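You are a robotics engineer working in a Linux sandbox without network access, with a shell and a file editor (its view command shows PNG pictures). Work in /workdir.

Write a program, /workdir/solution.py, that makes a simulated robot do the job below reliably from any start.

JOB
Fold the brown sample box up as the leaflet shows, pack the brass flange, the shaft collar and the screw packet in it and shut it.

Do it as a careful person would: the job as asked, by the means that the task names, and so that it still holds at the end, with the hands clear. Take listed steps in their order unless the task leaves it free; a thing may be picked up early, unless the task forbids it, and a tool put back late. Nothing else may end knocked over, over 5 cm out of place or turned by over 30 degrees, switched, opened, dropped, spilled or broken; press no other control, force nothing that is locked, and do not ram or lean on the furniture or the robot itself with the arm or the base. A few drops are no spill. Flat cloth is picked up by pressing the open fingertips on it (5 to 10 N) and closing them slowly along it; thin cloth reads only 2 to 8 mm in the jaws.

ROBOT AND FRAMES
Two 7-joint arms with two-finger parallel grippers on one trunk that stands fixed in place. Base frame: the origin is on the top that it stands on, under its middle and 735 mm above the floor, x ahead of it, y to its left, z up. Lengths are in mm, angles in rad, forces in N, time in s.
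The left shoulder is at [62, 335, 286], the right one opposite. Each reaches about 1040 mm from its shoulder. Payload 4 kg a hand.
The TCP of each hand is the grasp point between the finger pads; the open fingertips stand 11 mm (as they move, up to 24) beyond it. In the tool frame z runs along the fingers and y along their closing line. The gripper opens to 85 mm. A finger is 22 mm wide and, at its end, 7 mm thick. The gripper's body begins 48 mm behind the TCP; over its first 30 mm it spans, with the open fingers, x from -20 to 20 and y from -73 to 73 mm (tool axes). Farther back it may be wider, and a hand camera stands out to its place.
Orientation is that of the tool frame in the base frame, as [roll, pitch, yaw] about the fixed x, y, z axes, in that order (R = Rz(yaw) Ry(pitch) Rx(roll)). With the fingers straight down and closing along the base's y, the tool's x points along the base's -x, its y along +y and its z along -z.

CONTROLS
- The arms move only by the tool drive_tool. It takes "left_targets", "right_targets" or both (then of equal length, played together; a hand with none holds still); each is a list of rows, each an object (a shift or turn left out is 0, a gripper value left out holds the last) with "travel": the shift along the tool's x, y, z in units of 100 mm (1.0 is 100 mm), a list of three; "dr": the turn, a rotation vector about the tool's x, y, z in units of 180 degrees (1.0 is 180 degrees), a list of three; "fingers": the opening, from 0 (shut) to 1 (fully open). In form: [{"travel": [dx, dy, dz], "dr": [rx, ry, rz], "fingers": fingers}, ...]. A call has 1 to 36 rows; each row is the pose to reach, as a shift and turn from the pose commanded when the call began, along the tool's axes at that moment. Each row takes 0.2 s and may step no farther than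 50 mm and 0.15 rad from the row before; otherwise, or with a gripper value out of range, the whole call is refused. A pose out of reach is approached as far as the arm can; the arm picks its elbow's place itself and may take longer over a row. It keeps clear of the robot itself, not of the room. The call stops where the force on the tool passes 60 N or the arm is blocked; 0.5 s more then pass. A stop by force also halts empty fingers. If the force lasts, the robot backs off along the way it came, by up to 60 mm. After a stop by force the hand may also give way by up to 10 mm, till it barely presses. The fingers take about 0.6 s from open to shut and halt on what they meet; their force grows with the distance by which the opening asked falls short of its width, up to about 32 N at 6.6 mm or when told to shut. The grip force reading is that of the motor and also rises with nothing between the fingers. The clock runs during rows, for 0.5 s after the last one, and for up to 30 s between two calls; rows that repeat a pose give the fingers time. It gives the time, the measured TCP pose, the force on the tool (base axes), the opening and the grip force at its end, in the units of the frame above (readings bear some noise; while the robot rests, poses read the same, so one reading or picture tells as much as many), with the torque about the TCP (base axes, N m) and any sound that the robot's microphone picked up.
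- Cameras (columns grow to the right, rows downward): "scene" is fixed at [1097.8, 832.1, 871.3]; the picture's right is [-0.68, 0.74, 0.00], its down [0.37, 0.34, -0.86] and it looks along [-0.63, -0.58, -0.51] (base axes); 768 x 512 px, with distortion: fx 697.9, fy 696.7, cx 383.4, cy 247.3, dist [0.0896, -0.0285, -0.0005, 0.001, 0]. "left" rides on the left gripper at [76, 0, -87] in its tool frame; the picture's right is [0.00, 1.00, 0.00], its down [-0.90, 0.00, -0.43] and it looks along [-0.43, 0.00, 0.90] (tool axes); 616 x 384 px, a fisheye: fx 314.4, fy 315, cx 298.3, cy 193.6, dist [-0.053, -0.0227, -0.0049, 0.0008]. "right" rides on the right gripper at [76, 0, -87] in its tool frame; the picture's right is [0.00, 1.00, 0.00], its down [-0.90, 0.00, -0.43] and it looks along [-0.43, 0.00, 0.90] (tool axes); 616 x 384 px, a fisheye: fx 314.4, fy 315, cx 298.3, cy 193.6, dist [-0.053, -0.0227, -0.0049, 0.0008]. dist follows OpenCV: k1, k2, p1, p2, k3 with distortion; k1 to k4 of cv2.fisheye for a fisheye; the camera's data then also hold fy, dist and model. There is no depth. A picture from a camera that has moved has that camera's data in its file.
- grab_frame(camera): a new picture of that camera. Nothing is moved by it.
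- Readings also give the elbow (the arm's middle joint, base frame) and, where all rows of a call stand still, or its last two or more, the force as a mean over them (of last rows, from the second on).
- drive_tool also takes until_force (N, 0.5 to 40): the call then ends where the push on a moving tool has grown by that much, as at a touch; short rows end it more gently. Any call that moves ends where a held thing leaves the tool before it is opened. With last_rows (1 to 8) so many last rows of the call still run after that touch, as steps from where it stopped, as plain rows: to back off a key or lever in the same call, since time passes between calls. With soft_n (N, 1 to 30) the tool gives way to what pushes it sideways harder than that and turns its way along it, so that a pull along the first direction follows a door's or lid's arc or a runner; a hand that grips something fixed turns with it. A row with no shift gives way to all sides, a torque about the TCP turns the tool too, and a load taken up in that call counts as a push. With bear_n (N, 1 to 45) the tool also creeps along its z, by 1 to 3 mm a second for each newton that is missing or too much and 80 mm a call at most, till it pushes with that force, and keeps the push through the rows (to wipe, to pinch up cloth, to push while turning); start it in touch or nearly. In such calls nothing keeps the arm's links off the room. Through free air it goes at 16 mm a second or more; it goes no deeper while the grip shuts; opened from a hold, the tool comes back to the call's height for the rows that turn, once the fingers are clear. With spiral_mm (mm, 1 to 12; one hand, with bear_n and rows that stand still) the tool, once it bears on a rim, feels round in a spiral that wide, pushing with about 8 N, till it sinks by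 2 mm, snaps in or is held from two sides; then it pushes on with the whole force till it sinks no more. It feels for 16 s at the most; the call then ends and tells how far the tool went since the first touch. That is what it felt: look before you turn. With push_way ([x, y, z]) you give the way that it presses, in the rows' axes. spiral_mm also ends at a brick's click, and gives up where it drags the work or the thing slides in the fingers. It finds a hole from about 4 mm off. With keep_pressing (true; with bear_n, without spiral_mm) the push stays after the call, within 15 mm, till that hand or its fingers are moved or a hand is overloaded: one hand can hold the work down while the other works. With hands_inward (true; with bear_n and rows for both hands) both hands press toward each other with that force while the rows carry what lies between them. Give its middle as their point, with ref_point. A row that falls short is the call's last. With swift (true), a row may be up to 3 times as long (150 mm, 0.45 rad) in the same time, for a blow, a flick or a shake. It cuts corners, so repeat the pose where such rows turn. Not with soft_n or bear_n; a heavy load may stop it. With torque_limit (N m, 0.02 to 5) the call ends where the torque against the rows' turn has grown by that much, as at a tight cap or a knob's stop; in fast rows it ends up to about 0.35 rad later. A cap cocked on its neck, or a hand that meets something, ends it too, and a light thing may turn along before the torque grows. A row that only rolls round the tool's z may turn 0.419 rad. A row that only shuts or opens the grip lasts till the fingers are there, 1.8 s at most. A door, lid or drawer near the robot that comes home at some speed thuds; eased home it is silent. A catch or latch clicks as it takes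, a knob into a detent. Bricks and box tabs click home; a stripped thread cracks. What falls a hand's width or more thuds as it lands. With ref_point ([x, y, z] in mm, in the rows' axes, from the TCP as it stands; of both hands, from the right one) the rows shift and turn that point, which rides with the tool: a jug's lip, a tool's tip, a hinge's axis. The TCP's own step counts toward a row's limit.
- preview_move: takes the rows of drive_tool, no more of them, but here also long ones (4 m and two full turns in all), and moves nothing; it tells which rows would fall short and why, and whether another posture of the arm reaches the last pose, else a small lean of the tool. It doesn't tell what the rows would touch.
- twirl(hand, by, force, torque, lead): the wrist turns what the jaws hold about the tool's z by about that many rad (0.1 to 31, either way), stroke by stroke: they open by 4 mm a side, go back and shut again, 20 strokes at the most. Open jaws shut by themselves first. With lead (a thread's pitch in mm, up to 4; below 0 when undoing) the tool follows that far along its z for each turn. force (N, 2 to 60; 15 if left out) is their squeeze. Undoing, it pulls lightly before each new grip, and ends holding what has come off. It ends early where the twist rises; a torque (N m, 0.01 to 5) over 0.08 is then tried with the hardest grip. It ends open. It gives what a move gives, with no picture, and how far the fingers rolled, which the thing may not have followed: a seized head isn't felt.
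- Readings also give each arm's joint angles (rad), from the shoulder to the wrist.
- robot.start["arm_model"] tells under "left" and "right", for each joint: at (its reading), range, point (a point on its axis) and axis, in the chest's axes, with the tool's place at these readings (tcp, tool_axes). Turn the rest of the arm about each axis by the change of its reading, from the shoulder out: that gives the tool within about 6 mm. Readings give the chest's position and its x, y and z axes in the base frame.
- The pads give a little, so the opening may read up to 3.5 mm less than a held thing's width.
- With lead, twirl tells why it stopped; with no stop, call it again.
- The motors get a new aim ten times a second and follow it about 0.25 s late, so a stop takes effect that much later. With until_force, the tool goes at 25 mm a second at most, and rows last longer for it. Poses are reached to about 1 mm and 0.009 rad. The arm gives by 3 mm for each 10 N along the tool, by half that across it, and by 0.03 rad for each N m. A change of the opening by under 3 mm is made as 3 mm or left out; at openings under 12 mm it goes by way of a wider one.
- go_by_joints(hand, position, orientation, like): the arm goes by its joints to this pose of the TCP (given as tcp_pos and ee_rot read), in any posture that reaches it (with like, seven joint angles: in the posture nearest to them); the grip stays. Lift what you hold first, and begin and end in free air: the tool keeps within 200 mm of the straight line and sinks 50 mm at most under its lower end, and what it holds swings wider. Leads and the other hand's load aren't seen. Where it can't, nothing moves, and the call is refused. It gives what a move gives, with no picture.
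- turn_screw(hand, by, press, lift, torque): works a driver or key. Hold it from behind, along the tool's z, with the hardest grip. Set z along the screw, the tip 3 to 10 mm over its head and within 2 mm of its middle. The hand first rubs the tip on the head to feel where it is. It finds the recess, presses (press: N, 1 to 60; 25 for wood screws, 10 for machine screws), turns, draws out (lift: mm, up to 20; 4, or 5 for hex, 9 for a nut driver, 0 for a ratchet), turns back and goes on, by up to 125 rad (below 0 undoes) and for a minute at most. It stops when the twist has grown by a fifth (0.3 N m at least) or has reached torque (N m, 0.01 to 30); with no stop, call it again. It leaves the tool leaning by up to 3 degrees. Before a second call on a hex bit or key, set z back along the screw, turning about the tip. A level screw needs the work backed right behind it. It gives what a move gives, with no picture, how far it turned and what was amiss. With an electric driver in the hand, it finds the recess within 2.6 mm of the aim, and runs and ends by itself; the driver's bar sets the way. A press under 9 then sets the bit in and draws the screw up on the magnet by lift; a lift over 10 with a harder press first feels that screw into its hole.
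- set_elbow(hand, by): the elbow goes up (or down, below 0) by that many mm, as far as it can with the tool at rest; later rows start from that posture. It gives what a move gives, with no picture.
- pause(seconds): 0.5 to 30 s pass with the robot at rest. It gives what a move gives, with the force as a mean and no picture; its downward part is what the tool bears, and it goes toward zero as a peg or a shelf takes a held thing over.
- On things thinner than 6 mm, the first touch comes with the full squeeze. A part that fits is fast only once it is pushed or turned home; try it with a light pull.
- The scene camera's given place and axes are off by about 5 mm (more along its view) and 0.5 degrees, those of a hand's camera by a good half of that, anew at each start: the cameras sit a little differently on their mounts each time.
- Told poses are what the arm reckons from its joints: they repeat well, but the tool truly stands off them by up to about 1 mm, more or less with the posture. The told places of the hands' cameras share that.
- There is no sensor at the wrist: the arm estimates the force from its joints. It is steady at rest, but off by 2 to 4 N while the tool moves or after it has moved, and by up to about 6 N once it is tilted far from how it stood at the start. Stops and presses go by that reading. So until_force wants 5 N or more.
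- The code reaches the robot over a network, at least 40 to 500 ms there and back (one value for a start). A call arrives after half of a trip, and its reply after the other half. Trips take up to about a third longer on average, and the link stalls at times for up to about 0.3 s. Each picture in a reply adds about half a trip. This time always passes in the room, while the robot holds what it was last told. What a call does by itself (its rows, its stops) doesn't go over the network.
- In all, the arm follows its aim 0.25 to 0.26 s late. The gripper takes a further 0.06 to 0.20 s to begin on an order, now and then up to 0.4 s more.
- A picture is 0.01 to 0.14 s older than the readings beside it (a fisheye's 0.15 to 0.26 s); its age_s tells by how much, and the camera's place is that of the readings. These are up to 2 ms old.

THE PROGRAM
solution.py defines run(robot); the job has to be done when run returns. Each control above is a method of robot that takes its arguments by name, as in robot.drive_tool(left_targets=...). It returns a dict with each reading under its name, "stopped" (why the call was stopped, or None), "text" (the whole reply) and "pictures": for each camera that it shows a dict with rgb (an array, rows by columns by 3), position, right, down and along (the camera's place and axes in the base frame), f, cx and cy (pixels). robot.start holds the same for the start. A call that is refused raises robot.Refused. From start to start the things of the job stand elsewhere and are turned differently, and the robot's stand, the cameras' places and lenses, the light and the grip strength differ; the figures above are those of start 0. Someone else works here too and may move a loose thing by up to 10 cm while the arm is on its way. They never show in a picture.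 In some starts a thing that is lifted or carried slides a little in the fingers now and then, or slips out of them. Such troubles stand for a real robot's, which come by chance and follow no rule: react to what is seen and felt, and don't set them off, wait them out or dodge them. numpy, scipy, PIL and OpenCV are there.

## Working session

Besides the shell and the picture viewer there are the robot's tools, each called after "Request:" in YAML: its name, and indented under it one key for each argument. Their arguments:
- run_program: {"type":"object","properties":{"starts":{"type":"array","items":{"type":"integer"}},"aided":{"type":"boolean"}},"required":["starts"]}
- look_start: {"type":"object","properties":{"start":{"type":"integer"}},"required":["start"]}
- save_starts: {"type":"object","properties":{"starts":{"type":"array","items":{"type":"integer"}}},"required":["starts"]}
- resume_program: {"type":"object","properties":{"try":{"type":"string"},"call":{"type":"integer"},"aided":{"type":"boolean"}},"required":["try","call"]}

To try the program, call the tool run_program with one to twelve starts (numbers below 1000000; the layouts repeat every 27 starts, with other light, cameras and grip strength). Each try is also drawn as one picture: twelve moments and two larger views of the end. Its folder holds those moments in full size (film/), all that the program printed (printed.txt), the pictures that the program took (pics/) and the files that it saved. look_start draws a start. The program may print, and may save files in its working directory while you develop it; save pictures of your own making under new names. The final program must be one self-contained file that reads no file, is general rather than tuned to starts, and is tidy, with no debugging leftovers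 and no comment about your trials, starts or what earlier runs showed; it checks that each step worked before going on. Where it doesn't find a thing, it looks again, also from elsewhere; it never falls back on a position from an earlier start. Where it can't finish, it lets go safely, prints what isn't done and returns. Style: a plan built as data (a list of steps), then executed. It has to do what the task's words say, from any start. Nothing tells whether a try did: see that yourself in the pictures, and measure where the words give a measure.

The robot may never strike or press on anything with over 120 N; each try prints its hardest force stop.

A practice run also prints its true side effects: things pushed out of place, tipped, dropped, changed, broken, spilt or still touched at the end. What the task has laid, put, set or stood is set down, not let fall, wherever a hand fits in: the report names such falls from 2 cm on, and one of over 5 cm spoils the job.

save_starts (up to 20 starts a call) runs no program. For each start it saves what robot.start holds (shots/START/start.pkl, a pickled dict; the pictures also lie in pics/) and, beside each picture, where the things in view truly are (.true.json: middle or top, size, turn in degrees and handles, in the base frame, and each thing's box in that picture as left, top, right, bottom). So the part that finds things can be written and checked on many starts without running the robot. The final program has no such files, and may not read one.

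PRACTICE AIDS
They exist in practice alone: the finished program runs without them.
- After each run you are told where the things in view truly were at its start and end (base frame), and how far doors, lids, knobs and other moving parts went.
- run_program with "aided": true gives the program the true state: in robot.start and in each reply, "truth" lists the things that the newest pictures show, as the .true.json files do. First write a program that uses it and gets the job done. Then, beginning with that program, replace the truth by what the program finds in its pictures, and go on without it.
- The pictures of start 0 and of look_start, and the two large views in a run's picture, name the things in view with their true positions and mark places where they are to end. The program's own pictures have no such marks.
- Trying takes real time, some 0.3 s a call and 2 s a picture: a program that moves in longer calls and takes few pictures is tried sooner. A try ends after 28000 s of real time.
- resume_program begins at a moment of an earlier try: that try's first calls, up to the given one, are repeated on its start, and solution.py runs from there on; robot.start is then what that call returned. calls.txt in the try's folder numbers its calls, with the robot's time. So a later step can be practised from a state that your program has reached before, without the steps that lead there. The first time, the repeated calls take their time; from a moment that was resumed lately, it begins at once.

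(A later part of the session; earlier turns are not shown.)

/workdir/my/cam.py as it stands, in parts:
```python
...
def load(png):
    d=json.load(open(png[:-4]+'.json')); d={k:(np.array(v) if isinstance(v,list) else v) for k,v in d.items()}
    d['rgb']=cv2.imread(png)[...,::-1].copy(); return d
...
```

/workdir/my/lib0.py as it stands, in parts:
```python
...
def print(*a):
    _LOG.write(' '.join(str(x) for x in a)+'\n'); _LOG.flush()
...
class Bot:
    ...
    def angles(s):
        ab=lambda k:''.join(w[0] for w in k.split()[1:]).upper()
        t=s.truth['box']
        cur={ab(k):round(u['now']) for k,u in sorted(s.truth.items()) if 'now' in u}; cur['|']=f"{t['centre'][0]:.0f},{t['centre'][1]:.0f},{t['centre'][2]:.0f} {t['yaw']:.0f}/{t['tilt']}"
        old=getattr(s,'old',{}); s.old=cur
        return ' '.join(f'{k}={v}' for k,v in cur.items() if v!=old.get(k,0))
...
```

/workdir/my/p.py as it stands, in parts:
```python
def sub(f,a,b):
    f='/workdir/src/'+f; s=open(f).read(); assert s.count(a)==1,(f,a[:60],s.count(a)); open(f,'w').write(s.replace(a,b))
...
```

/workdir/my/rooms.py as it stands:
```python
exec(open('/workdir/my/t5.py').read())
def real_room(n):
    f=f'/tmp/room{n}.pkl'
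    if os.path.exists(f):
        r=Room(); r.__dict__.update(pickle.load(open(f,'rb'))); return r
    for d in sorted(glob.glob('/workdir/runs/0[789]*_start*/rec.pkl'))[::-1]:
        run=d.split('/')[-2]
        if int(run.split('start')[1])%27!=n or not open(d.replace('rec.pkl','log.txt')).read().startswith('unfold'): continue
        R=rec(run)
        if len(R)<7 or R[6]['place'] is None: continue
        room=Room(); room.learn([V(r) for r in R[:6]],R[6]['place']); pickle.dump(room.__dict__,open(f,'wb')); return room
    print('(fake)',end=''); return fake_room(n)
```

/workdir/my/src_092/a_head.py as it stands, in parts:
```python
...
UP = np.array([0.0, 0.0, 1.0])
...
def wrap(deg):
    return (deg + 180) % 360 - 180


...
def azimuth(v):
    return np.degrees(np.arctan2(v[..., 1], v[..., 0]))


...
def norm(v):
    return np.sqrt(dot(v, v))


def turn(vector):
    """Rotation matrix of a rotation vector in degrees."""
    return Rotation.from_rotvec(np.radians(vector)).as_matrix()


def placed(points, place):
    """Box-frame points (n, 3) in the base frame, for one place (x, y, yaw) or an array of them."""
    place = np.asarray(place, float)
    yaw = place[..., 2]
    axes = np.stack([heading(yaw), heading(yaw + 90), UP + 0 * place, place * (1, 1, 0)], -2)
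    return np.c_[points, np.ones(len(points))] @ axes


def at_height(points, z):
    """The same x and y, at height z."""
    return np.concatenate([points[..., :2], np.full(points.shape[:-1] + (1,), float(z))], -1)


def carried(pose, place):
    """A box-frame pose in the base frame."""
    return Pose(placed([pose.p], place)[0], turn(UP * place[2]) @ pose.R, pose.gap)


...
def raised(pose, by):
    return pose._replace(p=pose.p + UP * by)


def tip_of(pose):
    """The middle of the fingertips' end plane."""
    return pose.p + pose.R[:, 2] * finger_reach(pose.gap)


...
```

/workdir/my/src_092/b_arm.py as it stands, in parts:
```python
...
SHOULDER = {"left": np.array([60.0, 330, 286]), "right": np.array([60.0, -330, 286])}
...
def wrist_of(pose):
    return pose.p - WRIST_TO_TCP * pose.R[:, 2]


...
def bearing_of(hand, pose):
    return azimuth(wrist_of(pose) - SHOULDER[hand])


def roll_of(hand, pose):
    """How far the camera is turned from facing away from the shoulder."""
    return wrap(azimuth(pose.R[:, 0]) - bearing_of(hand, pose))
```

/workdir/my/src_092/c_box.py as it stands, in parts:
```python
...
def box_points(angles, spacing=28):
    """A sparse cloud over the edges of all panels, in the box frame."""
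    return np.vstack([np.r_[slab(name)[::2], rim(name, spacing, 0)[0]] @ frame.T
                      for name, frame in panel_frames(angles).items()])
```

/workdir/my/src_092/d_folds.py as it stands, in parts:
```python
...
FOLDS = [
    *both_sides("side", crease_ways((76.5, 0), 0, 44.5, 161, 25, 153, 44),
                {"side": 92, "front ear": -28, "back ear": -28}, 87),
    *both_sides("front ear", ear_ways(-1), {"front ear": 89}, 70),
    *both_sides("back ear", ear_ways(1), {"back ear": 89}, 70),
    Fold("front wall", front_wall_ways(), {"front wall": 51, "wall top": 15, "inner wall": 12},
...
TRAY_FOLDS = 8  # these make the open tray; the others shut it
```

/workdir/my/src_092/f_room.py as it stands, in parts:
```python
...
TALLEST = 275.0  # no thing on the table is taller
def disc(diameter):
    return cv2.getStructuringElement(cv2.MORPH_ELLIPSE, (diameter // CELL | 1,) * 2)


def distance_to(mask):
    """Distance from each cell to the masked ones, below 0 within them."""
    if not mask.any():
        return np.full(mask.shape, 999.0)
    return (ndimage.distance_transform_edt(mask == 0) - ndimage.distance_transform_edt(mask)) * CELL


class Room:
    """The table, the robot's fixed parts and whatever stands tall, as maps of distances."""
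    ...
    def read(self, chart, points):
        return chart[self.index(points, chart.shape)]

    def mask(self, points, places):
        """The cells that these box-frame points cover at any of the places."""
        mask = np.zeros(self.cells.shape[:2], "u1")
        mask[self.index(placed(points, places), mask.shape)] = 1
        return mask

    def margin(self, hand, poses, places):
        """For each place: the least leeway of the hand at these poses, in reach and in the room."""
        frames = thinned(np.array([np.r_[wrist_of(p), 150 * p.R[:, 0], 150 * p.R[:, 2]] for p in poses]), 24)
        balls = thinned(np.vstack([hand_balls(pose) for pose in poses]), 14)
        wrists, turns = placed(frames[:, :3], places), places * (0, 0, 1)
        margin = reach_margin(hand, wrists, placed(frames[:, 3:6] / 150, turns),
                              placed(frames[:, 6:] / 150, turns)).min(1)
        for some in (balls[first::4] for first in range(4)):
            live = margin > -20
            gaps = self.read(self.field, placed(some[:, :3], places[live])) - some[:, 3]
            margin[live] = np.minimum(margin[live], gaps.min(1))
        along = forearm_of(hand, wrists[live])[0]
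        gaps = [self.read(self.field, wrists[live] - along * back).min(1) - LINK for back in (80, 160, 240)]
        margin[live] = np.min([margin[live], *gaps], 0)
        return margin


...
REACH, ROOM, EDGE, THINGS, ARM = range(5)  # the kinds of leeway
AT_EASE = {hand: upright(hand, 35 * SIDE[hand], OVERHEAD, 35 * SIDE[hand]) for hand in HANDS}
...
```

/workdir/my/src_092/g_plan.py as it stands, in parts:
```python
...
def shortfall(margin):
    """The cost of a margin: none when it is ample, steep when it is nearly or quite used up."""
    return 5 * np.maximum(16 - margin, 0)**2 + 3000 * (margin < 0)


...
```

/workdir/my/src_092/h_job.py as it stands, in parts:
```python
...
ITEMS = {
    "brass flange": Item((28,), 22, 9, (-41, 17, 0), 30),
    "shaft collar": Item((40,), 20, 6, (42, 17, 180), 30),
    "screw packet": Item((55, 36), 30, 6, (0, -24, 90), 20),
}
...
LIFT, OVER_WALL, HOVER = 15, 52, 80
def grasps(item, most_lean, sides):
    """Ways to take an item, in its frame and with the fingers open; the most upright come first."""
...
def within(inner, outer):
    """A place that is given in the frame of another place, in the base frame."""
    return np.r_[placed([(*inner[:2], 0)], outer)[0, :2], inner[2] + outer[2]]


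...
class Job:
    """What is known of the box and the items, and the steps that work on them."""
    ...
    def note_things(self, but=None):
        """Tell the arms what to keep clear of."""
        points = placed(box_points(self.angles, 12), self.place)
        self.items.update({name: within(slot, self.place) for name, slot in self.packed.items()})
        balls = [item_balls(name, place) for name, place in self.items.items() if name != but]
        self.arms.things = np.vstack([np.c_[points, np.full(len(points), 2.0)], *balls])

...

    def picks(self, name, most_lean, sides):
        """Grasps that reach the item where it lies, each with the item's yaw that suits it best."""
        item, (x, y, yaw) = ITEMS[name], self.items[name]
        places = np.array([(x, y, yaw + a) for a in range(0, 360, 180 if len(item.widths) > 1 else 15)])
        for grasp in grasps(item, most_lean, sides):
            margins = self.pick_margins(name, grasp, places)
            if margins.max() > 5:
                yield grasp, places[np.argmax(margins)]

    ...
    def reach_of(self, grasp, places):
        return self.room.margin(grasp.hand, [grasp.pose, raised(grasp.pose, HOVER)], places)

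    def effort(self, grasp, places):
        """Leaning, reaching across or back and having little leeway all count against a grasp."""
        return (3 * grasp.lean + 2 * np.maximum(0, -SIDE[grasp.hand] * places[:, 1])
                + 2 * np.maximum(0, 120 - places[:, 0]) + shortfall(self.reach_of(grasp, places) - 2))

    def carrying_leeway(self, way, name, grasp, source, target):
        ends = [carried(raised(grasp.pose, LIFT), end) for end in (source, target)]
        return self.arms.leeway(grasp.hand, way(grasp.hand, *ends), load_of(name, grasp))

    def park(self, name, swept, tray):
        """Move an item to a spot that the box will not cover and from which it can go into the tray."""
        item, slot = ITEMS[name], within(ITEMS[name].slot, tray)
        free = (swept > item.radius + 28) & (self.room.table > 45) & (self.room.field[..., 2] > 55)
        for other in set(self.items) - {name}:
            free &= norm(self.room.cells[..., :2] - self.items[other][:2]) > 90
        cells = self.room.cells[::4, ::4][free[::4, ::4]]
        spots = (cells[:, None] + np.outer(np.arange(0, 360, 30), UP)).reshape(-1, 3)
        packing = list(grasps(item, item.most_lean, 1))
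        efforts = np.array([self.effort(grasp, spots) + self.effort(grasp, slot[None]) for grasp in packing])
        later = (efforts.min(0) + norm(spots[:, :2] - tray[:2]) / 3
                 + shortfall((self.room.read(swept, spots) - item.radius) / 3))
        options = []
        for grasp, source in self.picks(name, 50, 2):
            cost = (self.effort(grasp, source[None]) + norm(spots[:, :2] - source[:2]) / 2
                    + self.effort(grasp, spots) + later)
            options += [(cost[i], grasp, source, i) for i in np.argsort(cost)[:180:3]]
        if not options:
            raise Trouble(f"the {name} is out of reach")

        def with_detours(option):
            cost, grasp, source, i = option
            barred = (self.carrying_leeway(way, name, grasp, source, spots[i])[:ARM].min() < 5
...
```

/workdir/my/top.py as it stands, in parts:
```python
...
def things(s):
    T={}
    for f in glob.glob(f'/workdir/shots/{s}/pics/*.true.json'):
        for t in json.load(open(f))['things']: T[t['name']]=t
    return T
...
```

View /workdir/my/a.png

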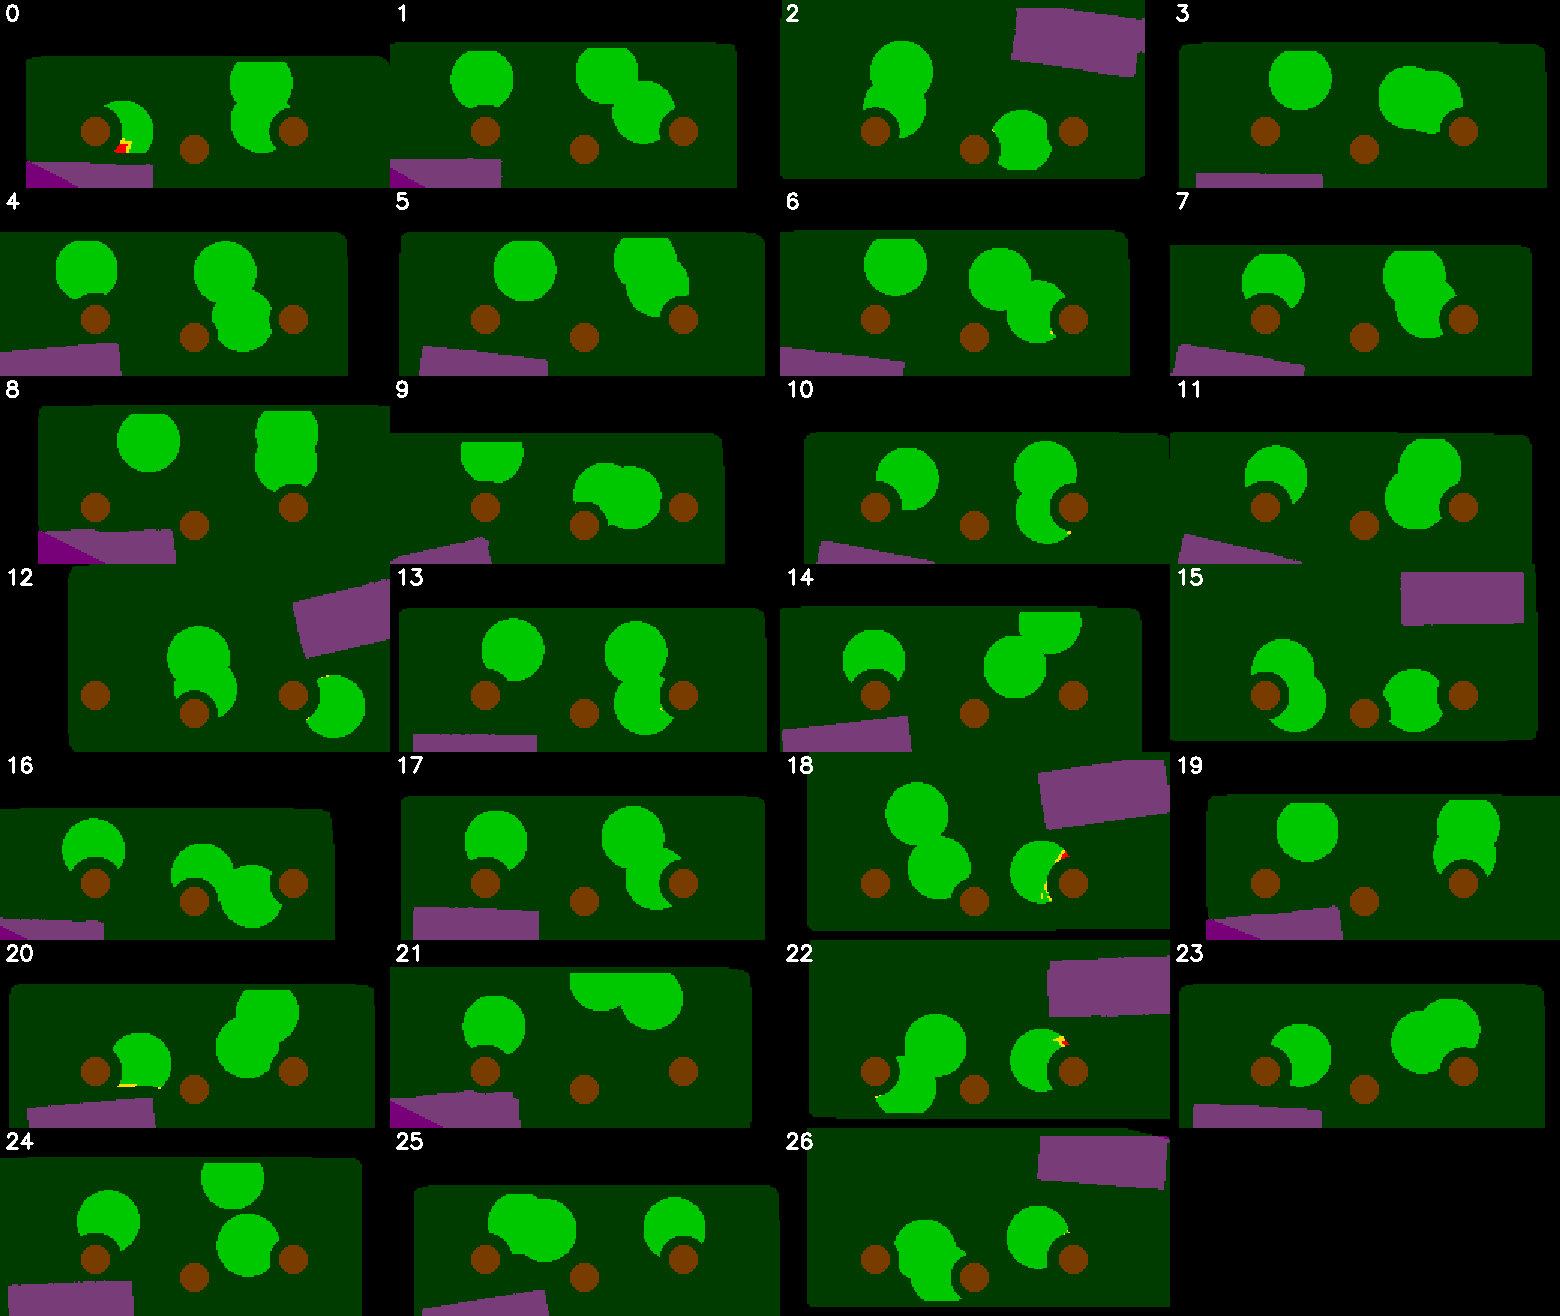

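```bash
cd /workdir; cat > my/t52.py <<'E'
import sys; A=sys.argv[1:]; sys.argv=sys.argv[:1]
exec(open('/workdir/my/rooms.py').read())
class Rb:
    start=pickle.load(open('/workdir/shots/12/start.pkl','rb'))
j=Job(Rb); item=ITEMS['screw packet']
for n in map(int,A):
    j.room=j.arms.room=room=real_room(n); T=things(n); name='screw packet'
    c=np.array(T[name]['centre'][:2]); d=norm(room.cells[...,:2]-c); m=(d<105)&(d>50)&(room.table>item.radius)&(room.field[...,2]>item.radius+5)
    cells=np.vstack([room.cells[m]+UP*(T[name]['yaw']-90+a) for a in (-20,0,20)]); out=[]
    for lean,skews,w in ((50,[0],(36,55)),(60,[0],(36,55)),(70,[0],(36,55)),(50,[0,-15,15],(36,)),(60,[0,-15,15],(36,)),(60,[0,-15,15],(36,55)),(60,[0,-15,15,-30,30],(36,)),(70,[0,-15,15,-30,30],(36,55))):
        best=np.full(len(cells),-99.)
        for g in grasps(item,lean,2):
            for a,s in product((0,180),skews):
                if s and g.width not in w: continue
                live=best<6
                if live.any(): best[live]=np.maximum(best[live],j.reach_of(g,cells[live]+UP*(a+s)))
        out.append('%.1f'%(100*np.mean(best<=5)))
    print(n,*out,flush=True)
j.room=j.arms.room=real_room(22)
for g in grasps(item,70,2):
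    m=j.reach_of(g,np.array([(150,-280,-141-90+a+s) for a in (0,180) for s in (-30,-15,0,15,30)]))
    if m.max()>0: print(g.hand,g.lean,g.width,m.astype(int))
E
time python my/t52.py 0 12 18 20 22 10 23 26
```

```text
0 10.8 10.5 10.4 8.3 8.1 7.1 6.0 3.3
12 3.0 2.8 2.6 0.7 0.6 0.1 0.1 0.0
18 8.8 8.3 7.9 3.1 2.7 1.6 1.2 0.3
20 5.2 4.5 3.9 2.4 1.5 1.3 0.5 0.2
22 5.9 5.9 5.9 3.5 3.5 2.0 1.4 0.3
10 0.2 0.2 0.1 0.1 0.1 0.0 0.0 0.0
23 0.5 0.4 0.4 0.5 0.4 0.0 0.4 0.0
26 2.3 2.0 1.7 0.6 0.4 0.4 0.0 0.0
left 10 36 [-55 -48 -55 -48 -30 -31 -16 -10   1   4]
left 20 36 [-61 -61 -68 -48 -20 -46 -36 -13   4   4]
left 30 36 [-55 -82 -73 -44 -65 -61 -26  -2  16   6]
left 30 36 [-55 -75 -73 -44 -65 -59 -20  -2   1   3]
right 30 36 [-178 -192 -189 -171 -146  -61  -26   -2    5   -4]
left 40 55 [   3   -7  -19  -31  -35 -124 -118 -102  -76  -41]
right 40 55 [  3 -12 -37 -63 -90 -54 -29 -68 -71 -81]
left 40 36 [ -25  -49  -46  -81 -106  -61  -26   -2    6    9]
left 40 36 [ -52  -82  -46  -81 -106  -56  -26   -2    6   11]
right 40 36 [-133 -144 -142 -128 -105  -61  -26   -2    6   11]
left 50 55 [   7   -4  -17  -26  -30 -165 -159 -140 -111  -71]
right 50 55 [   7   -4  -17  -27  -53  -23  -63 -108 -108 -108]
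left 50 36 [ -25  -27  -76 -115 -144  -57  -21    0    1    6]
left 50 36 [ -57  -27  -76 -115 -144  -56  -31  -11    1    6]
right 50 36 [ -93 -103 -101  -88  -67  -57  -21    0    1    6]
left 60 55 [   7  -15  -19  -30  -44 -203 -196 -176 -144 -100]
right 60 55 [   7  -15  -38  -30  -21  -23  -78 -138 -123 -126]
left 60 36 [ -35  -52 -106 -149 -181  -61  -24   -4   -4    7]
left 60 36 [ -49  -52 -106 -149 -181  -56  -31   -4   -4    7]
right 60 36 [-60 -69 -67 -55 -35 -61 -24  -4  -4   7]
left 70 36 [ -36  -76 -133 -178 -212  -61  -19   -9   -9    5]
left 70 36 [ -48  -76 -133 -178 -212  -61  -19   -9   -9    5]
right 70 36 [-23 -31 -29 -45 -51 -61 -19  -9  -9   5]
real	0m47.558s
user	0m44.249s
sys	0m3.371s
```

```bash
cd /workdir; cat > /tmp/e.py <<'E'
exec(open('/workdir/my/p.py').read())
f='/workdir/src/h_job.py'
sub(f,'''    def picks(self, name, most_lean, sides):
        """Grasps that reach the item where it lies, each with the item's yaw that suits it best."""
        item, (x, y, yaw) = ITEMS[name], self.items[name]
        places = np.array([(x, y, yaw + a) for a in range(0, 360, 180 if len(item.widths) > 1 else 15)])
''','''    def picks(self, name, most_lean, sides, askew=0):
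        """Grasps that reach the item where it lies, each with the item's yaw that suits it best.

        A round item has any yaw; an oblong one turns straight in fingers that close on it a little askew.
        """
        item, (x, y, yaw) = ITEMS[name], self.items[name]
        places = np.array([(x, y, yaw + a) for a in range(0, 360, 15)
                           if len(item.widths) == 1 or abs(wrap(2 * a)) <= 2 * askew])
''')
sub(f,'''        later = (efforts.min(0) + norm(spots[:, :2] - tray[:2]) / 3
                 + shortfall((self.room.read(swept, spots) - item.radius) / 3))
        options = []
        for grasp, source in self.picks(name, 50, 2):
''','''        cut_off = self.room.read(self.room.field, at_height(np.linspace(spots, tray, 30), 40)).min(0) < 50
        later = (efforts.min(0) + norm(spots[:, :2] - tray[:2]) / 3 + 2000 * cut_off
                 + shortfall((self.room.read(swept, spots) - item.radius) / 3))
        picks = (list(self.picks(name, lean, 2, askew)) for lean, askew in ((50, 0), (60, 15), (60, 30)))
        options = []
        for grasp, source in next(filter(None, picks), []):
''')
E
python /tmp/e.py; cat my/p.py; V=1 python my/mock.py 12
```

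```text
def sub(f,a,b):
    f='/workdir/src/'+f; s=open(f).read(); assert s.count(a)==1,(f,a[:60],s.count(a)); open(f,'w').write(s.replace(a,b))
def between(f,a,z,b):
    f='/workdir/src/'+f; s=open(f).read(); assert s.count(a)==1,(f,a,s.count(a)); i=s.index(a); j=s.index(z,i); open(f,'w').write(s[:i]+b+s[j:])
12: <fla l lean0 [310 180]> <col l lean20 [410 140]> drag [163 106] (2s) drag [107  70] drag [52 34] slide [260 -60 160] <fla l lean0 box>@[300  28  25]@[292 -89  62] <col l lean0 box>@[312  39  20]@[214 -61  58] <pac r lean30 [ 130 -600]> (2s) <pac r lean0 box> (12s) (12s)@[ 129 -599   18]@[268 -37  55] slide [ 260  160 -180] | high 303 308 2365 92 78sTraceback (most recent call last):
  File "/tmp/e.py", line 3, in <module>
    sub(f,'''    def picks(self, name, most_lean, sides):
    ~~~^^^^^^^^^^^^^^^^^^^^^^^^^^^^^^^^^^^^^^^^^^^^^^^^^^
            """Grasps that reach the item where it lies, each with the item's yaw that suits it best."""
            ^^^^^^^^^^^^^^^^^^^^^^^^^^^^^^^^^^^^^^^^^^^^^^^^^^^^^^^^^^^^^^^^^^^^^^^^^^^^^^^^^^^^^^^^^^^^
    ...<9 lines>...
                               if len(item.widths) == 1 or abs(wrap(2 * a)) <= 2 * askew])
                               ^^^^^^^^^^^^^^^^^^^^^^^^^^^^^^^^^^^^^^^^^^^^^^^^^^^^^^^^^^^
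    ''')
    ^^^^
  File "<string>", line 2, in sub
FileNotFoundError: [Errno 2] No such file or directory: '/workdir/src//workdir/src/h_job.py'
```

```bash
cd /workdir; sed -i "s#f='/workdir/src/h_job.py'#f='h_job.py'#" /tmp/e.py; python /tmp/e.py; V=1 python my/mock.py 12
```

```text
12: <fla l lean0 [310 180]> <col l lean20 [410 140]> drag [163 106] drag [107  70] drag [52 34] slide [260 -60 160] <fla l lean0 box>@[300  28  25]@[292 -89  62] <col l lean0 box>@[312  39  20]@[214 -61  58] <pac r lean30 [410  20]> (12s) <pac r lean0 box>@[384   9  18]@[268 -37  55] slide [ 260  160 -180] | high 306 310 2433 92 53s
```

```bash
cd /workdir; cat > my/t53.py <<'E'
import sys; A=sys.argv[1:]; sys.argv=sys.argv[:1]
exec(open('/workdir/my/rooms.py').read())
class Rb:
    start=pickle.load(open('/workdir/shots/12/start.pkl','rb'))
j=Job(Rb); name='screw packet'; item=ITEMS[name]; j.room=j.arms.room=room=real_room(12); A=j.arms
j.place=np.array([260,-60,160.]); j.angles={}
for f in FOLDS[:TRAY_FOLDS]: j.angles.update(f.angles)
j.items={name:np.array([23,-464,-168.])}; A.told=dict(AT_EASE); j.note_things(but=name)
def d(h,p): return f'{tip_of(p).astype(int)} b{bearing_of(h,p):.0f} r{norm((wrist_of(p)-SHOULDER[h])[:2]):.0f} roll{roll_of(h,p):.0f} lean{np.degrees(np.arccos(-p.R[2,2])):.0f}'
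print('table x',room.cells[room.table>0][:,0].min())
free=(room.table>45)&(room.field[...,2]>55); cells=room.cells[::4,::4][free[::4,::4]]
spots=(cells[:,None]+np.outer(np.arange(0,360,30),UP)).reshape(-1,3)
cut=room.read(room.field,at_height(np.linspace(spots,j.place,30),40)).min(0)<50
spots=spots[~cut&(spots[:,1]<-100)&(spots[:,0]<200)]
packing=list(grasps(item,20,1)); slot=within(item.slot,j.place)
eff=np.array([j.effort(g,spots)+j.effort(g,slot[None]) for g in packing]).min(0)
for g,src in j.picks(name,50,2):
    a=carried(raised(g.pose,LIFT),src); h=g.hand
    m=j.reach_of(g,spots); out=[]
    for i in np.flatnonzero(m>5):
        b=carried(raised(g.pose,LIFT),spots[i])
        if bearing_of(h,b)<-60: out.append((j.carrying_leeway(glide,name,g,src,spots[i])[:ARM].min(),i,d(h,b)))
    print(h,g.lean,g.width,d(h,a),len(out),[(int(l),spots[i].astype(int).tolist(),int(m[i]),int(eff[i]),s) for l,i,s in sorted(out)[::-1][:2]])
E
python my/t53.py
```

```text
table x -140.0
right 30 36 [  22 -460   30] b-91 r290 roll13 lean30 0 []
right 40 36 [  22 -461   31] b-89 r337 roll11 lean40 0 []
right 50 36 [  22 -462   32] b-88 r378 roll10 lean50 1 [(17, [-90, -300, 180], 14, 1094, '[ -90 -298   32] b-124 r266 roll34 lean50')]
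```

```bash
cd /workdir; for d in runs/*_start{12,39,66,93,120}; do echo $d $(cat $d/printed.txt 2>/dev/null| grep -c "left the tool"); done 2>/dev/null | tail -20
```

```text
runs/044_start12 0
runs/045_start12 0
runs/047_start12 0
runs/063_start12 0
runs/085_start12 0
runs/071_start39 0
runs/077_start66 0
runs/086_start93 0
runs/091_start120 0
```

```bash
cd /workdir; cat > /tmp/e.py <<'E'
exec(open('/workdir/my/p.py').read())
f='h_job.py'
sub(f,'''        cut_off = self.room.read(self.room.field, at_height(np.linspace(spots, tray, 30), 40)).min(0) < 50
        later = (efforts.min(0) + norm(spots[:, :2] - tray[:2]) / 3 + 2000 * cut_off
                 + shortfall((self.room.read(swept, spots) - item.radius) / 3))
''','''        later = (efforts.min(0) + norm(spots[:, :2] - tray[:2]) / 3
                 + shortfall((self.room.read(swept, spots) - item.radius) / 3)
                 + 2000 * (self.room.cut_off(spots, self.items[name]) | self.room.cut_off(spots, tray)))
''')
sub('f_room.py','''    def margin(self, hand, poses, places):
''','''    def cut_off(self, spots, other):
        """For each spot: whether something stands in the straight way from it to another."""
        gaps = self.read(self.field, at_height(np.linspace(spots, other, 30), 40))
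        return gaps.min(0) < np.minimum(50, gaps[-1] - 10)

    def margin(self, hand, poses, places):
''')
E
python /tmp/e.py; V=1 python my/mock.py 12
```

```text
12: <fla l lean0 [310 180]> <col l lean20 [410 140]> drag [163 106] (2s) drag [107  70] drag [52 34] slide [260 -60 160] <fla l lean0 box>@[300  28  25]@[292 -89  62] <col l lean0 box>@[312  39  20]@[214 -61  58] <pac r lean30 [ 130 -600]> <pac r lean0 box> (11s) (10s)@[ 129 -599   18]@[268 -37  55] slide [ 260  160 -180] | high 306 308 2378 92 60s
```

```bash
cd /workdir; cat >> my/t53.py <<'E'
s=np.array([[-90,-300,180.],[-90,-280,180],[-90,-260,180]])
for o in (j.items[name],j.place): print(room.read(room.field,at_height(np.linspace(s,o,30),40)).min(0), room.cut_off(s,o))
print(room.read(room.table,s))
for g in grasps(item,50,2):
    m=j.reach_of(g,s[:1]+np.array([[0,0,0],[0,0,180]]))
    for k in (0,1):
        if m[k]>0: print(g.hand,g.lean,g.width,int(m[k]),d(g.hand,carried(g.pose,s[0]+UP*180*k)))
E
python my/t53.py
```

```text
table x -140.0
right 30 36 [  22 -460   30] b-91 r290 roll13 lean30 0 []
right 40 36 [  22 -461   31] b-89 r337 roll11 lean40 0 []
right 50 36 [  22 -462   32] b-88 r378 roll10 lean50 1 [(17, [-90, -300, 180], 14, 1094, '[ -90 -298   32] b-124 r266 roll34 lean50')]
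[55.9 51.1 47.1] [False False  True]
[60.2 73.4 86.4] [False False False]
[55. 55. 55.]
left 0 55 34 [ -90 -300   12] b-103 r648 roll-77 lean0
left 0 55 34 [ -90 -300   12] b-103 r648 roll-77 lean0
left 0 36 30 [ -90 -300   10] b-103 r648 roll13 lean0
left 0 36 30 [ -90 -300   10] b-103 r648 roll13 lean0
left 10 55 15 [ -87 -300   13] b-108 r662 roll-72 lean10
left 10 55 8 [ -87 -300   13] b-108 r662 roll108 lean10
left 10 36 18 [ -90 -302   11] b-105 r595 roll15 lean10
left 20 36 7 [ -90 -305   14] b-106 r544 roll16 lean20
right 40 36 9 [ -90 -302   16] b122 r281 roll-32 lean40
right 50 36 14 [ -90 -298   17] b-124 r266 roll34 lean50
```

```bash
cd /workdir; cat > my/t54.py <<'E'
import sys; A=sys.argv[1:]; sys.argv=sys.argv[:1]
exec(open('/workdir/my/rooms.py').read())
class Rb:
    start=pickle.load(open('/workdir/shots/12/start.pkl','rb'))
def wedge(n):
    old=real_room(n); room=Room(); room.table,room.tall=old.table,old.tall
    L=things(n)['leaflet']; q=(room.cells-[*L['centre'][:2],0])@turn(UP*L['yaw'])
    front=(q[...,1]+97)[...,None]; face=(room.heights*134-front*265)/297
    room.field=np.minimum(room.field,np.maximum(np.maximum(old.tall[...,None],room.heights-TALLEST),face-5)); return room
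j=Job(Rb); name='screw packet'; item=ITEMS[name]; j.room=j.arms.room=room=wedge(12); A=j.arms
j.place=np.array([260,-60,160.]); j.angles={}
for f in FOLDS[:TRAY_FOLDS]: j.angles.update(f.angles)
j.items={name:np.array([23,-464,-168.])}; A.told=dict(AT_EASE); j.note_things(but=name)
def d(h,p): return f'{tip_of(p).astype(int)} b{bearing_of(h,p):.0f} r{norm((wrist_of(p)-SHOULDER[h])[:2]):.0f} roll{roll_of(h,p):.0f} lean{np.degrees(np.arccos(-p.R[2,2])):.0f}'
# how far can the right hand bring the tip from the outer side, and which spots can be had from the inner side
m=(room.cells[...,0]>60)&(room.cells[...,0]<260)&(room.cells[...,1]>-520)&(room.cells[...,1]<-200)&(room.field[...,2]>25); m[1::2]=0; m[:,1::2]=0
cells=room.cells[m]; outer=np.full(len(cells),-99.); inner=outer.copy()
for g in grasps(item,60,2):
    for a in range(0,360,15):
        P=cells+UP*a; r=j.reach_of(g,P); b=azimuth(placed([wrist_of(g.pose)],P)[:,0]-SHOULDER['right'])
        o=(b<-30)&(g.hand=='right'); outer[o]=np.maximum(outer[o],r[o]); o=(b>0); inner[o]=np.maximum(inner[o],r[o])
G=np.full(m.shape,' '); G[m]=np.where((outer>5)&(inner>5),'B',np.where(outer>5,'o',np.where(inner>5,'i','.')))
rows=np.flatnonzero(m.any(1)); cols=np.flatnonzero(m.any(0))
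for i in rows[::-1]: print(int(room.cells[i,0,0]),''.join(G[i,cols[::-1]]))
j.room=j.arms.room=wedge(22)
for g in grasps(item,60,2):
    m=j.reach_of(g,np.array([(150,-280,-141-90+a+s) for a in (0,180) for s in (-30,-15,0,15,30)]))
    if m.max()>5: print(g.hand,g.lean,g.width,m.astype(int))
E
python my/t54.py
```

```text
250 iiiiiiiiiiii                   
240 iiiiiiiiiiii                   
230 iiiiiiiiiiiii                  
220 iiiiiiiiiiiii                  
210 iiiiiiiiiiiii                  
200 iiiiiiiiiiiiii                 
190 iiiiiiiiiiiiii                 
180 iiiiiiiiiiiiii            ooooo
170 iiiiiiiiiiiiii.       ooooooooo
160 iiiiiiiiiiiiiii.. .oooooooooooo
150 iiiiiiiiiiiiii....ooooooooooooo
140 iiiiiiiiiiiii....oooooooBBooooB
130 iiiiiiiiii     ..oooooooBBBoBBB
120 iiiiiiii         ooooooooBBoBBo
110 iiiiiii           oooooooBBBBBo
100 iiiiii             oooooooBBBBo
90 iiiiii             ooooooooooBB
80 iiiii               ooooooooBBB
70 iiiii               ooooooooBBB
left 20 36 [-61 -61 -68 -48 -20  -5   2  15  19   4]
left 30 36 [-55 -82 -73 -44 -65 -28  -8   9  21   6]
right 30 36 [-178 -192 -189 -171 -146  -28   -8    9    5   -4]
left 40 36 [ -25  -49  -46  -81 -106  -41  -16   21   23    9]
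left 40 36 [ -52  -82  -46  -81 -106  -48   -8   15   23   24]
right 40 36 [-133 -144 -142 -128 -105  -41  -16   21   23   27]
left 50 55 [   7   -4  -17  -26  -30 -165 -159 -140 -111  -71]
right 50 55 [  7  -4 -17 -27 -53 -23 -13 -21 -59 -86]
left 50 36 [ -25  -27  -76 -115 -144  -57  -14    9   14   13]
left 50 36 [ -57  -27  -76 -115 -144  -54  -14    9   11   18]
right 50 36 [ -93 -103 -101  -88  -67  -57  -14    9   14   18]
left 60 55 [   7  -15  -19  -30  -44 -203 -196 -176 -144 -100]
right 60 55 [   7  -15  -38  -30  -21  -23   -9  -55 -101  -83]
left 60 36 [ -35  -52 -106 -149 -181  -61  -14   -2    4   13]
left 60 36 [ -49  -52 -106 -149 -181  -49  -14   -2    4   13]
right 60 36 [-60 -69 -67 -55 -35 -61 -14  -2   4  13]
```

```bash
cd /workdir; cat > my/t55.py <<'E'
import sys; A=sys.argv[1:]; sys.argv=sys.argv[:1]
exec(open('/workdir/my/rooms.py').read())
class Rb:
    start=pickle.load(open('/workdir/shots/12/start.pkl','rb'))
j=Job(Rb); name='screw packet'; item=ITEMS[name]; j.room=j.arms.room=room=real_room(12); A=j.arms
j.place=np.array([260,-60,160.]); j.angles={}
for f in FOLDS[:TRAY_FOLDS]: j.angles.update(f.angles)
j.items={name:np.array([23,-464,-168.])}; A.told=dict(AT_EASE); j.note_things(but=name)
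s=np.array([[-90,-300,180.],[130,-600,0],[130,-600,90]]); slot=within(item.slot,j.place)
for g in grasps(item,20,1):
    e=j.effort(g,s)+j.effort(g,slot[None])
    if e.min()<2000: print(g.hand,g.lean,e.round(),j.reach_of(g,s).round(),j.reach_of(g,slot[None]).round(),j.carrying_leeway(glide,name,g,s[0],slot).round())
for g,src in j.picks(name,50,2): print(g.lean,j.effort(g,src[None]),j.effort(g,s))
print(room.cut_off(s,j.items[name]),room.cut_off(s,j.place))
E
python my/t55.py
```

```text
left 0 [  1095. 340828. 340828.] [  34. -241. -241.] [66.] [50. -7. 70. -5.  9.]
right 0 [63395.     0.     0.] [-92.  31.  30.] [72.] [-86.  13.  50.  -9. 313.]
left 10 [  1185. 353989. 216534.] [  16. -246. -188.] [56.] [44. -7. 75. -6. 20.]
left 10 [  1820. 354245. 216790.] [   9. -246. -188.] [11.] [11. -7. 75. -6. 20.]
30 [284.] [28926.3 99361.3    90. ]
40 [314.] [ 10255.7 155235.9    120. ]
50 [344.] [   624.3 191213.8    150. ]
[False False False] [False  True  True]
```

```bash
cd /workdir; cat >> my/t55.py <<'E'
import builtins
def min(*a,**k):
    if 'key' in k and k['key'].__name__=='with_detours':
        L=[(round(float(o[0])),round(float(k['key'](o))),o[1].lean,o[3]) for o in a[0]]; print(L[:5],sorted(L,key=lambda l:l[1])[:5])
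    return builtins.min(*a,**k)
j.transfer=lambda n,g,a,b: print(g.lean,a,b)
try: j.park(name,distance_to(cv2.morphologyEx(room.mask(box_points(j.angles,12),[j.place]),cv2.MORPH_CLOSE,disc(130))),j.place)
except Trouble as e: print(e)
E
python my/t55.py | tail -3; sed -n '/def park/,/def clear_table/p' src/h_job.py
```

```text
[(2232, 3432, 50, np.int64(263)), (2561, 3761, 40, np.int64(240)), (2646, 3046, 30, np.int64(4395)), (2660, 3060, 30, np.int64(4383)), (2675, 3075, 30, np.int64(4371))] [(2646, 3046, 30, np.int64(4395)), (2660, 3060, 30, np.int64(4383)), (2675, 3075, 30, np.int64(4371)), (2679, 3079, 30, np.int64(4719)), (2682, 3082, 30, np.int64(4049))]
30 [  23. -464. -168.] [ 130. -600.   90.]
the screw packet did not arrive
    def park(self, name, swept, tray):
        """Move an item to a spot that the box will not cover and from which it can go into the tray."""
        item, slot = ITEMS[name], within(ITEMS[name].slot, tray)
        free = (swept > item.radius + 28) & (self.room.table > 45) & (self.room.field[..., 2] > 55)
        for other in set(self.items) - {name}:
            free &= norm(self.room.cells[..., :2] - self.items[other][:2]) > 90
        cells = self.room.cells[::4, ::4][free[::4, ::4]]
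        spots = (cells[:, None] + np.outer(np.arange(0, 360, 30), UP)).reshape(-1, 3)
        packing = list(grasps(item, item.most_lean, 1))
        efforts = np.array([self.effort(grasp, spots) + self.effort(grasp, slot[None]) for grasp in packing])
        later = (efforts.min(0) + norm(spots[:, :2] - tray[:2]) / 3
                 + shortfall((self.room.read(swept, spots) - item.radius) / 3)
                 + 2000 * (self.room.cut_off(spots, self.items[name]) | self.room.cut_off(spots, tray)))
        picks = (list(self.picks(name, lean, 2, askew)) for lean, askew in ((50, 0), (60, 15), (60, 30)))
        options = []
        for grasp, source in next(filter(None, picks), []):
            cost = (self.effort(grasp, source[None]) + norm(spots[:, :2] - source[:2]) / 2
                    + self.effort(grasp, spots) + later)
            options += [(cost[i], grasp, source, i) for i in np.argsort(cost)[:180:3]]
        if not options:
            raise Trouble(f"the {name} is out of reach")

        def with_detours(option):
            cost, grasp, source, i = option
            barred = (self.carrying_leeway(way, name, grasp, source, spots[i])[:ARM].min() < 5
                      for way in (glide, over_the_top))
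            onward = self.carrying_leeway(glide, name, packing[np.argmin(efforts[:, i])], spots[i], slot)
            return cost + 400 * sum(takewhile(bool, barred)) + 400 * (onward[:THINGS].min() < 0)

        _, grasp, source, i = min(sorted(options, key=lambda option: option[0])[:300], key=with_detours)
        self.transfer(name, grasp, source, spots[i])
        if norm((self.items[name] - spots[i])[:2]) > 12:
            raise Trouble(f"the {name} did not arrive")

    def clear_table(self, k):
```

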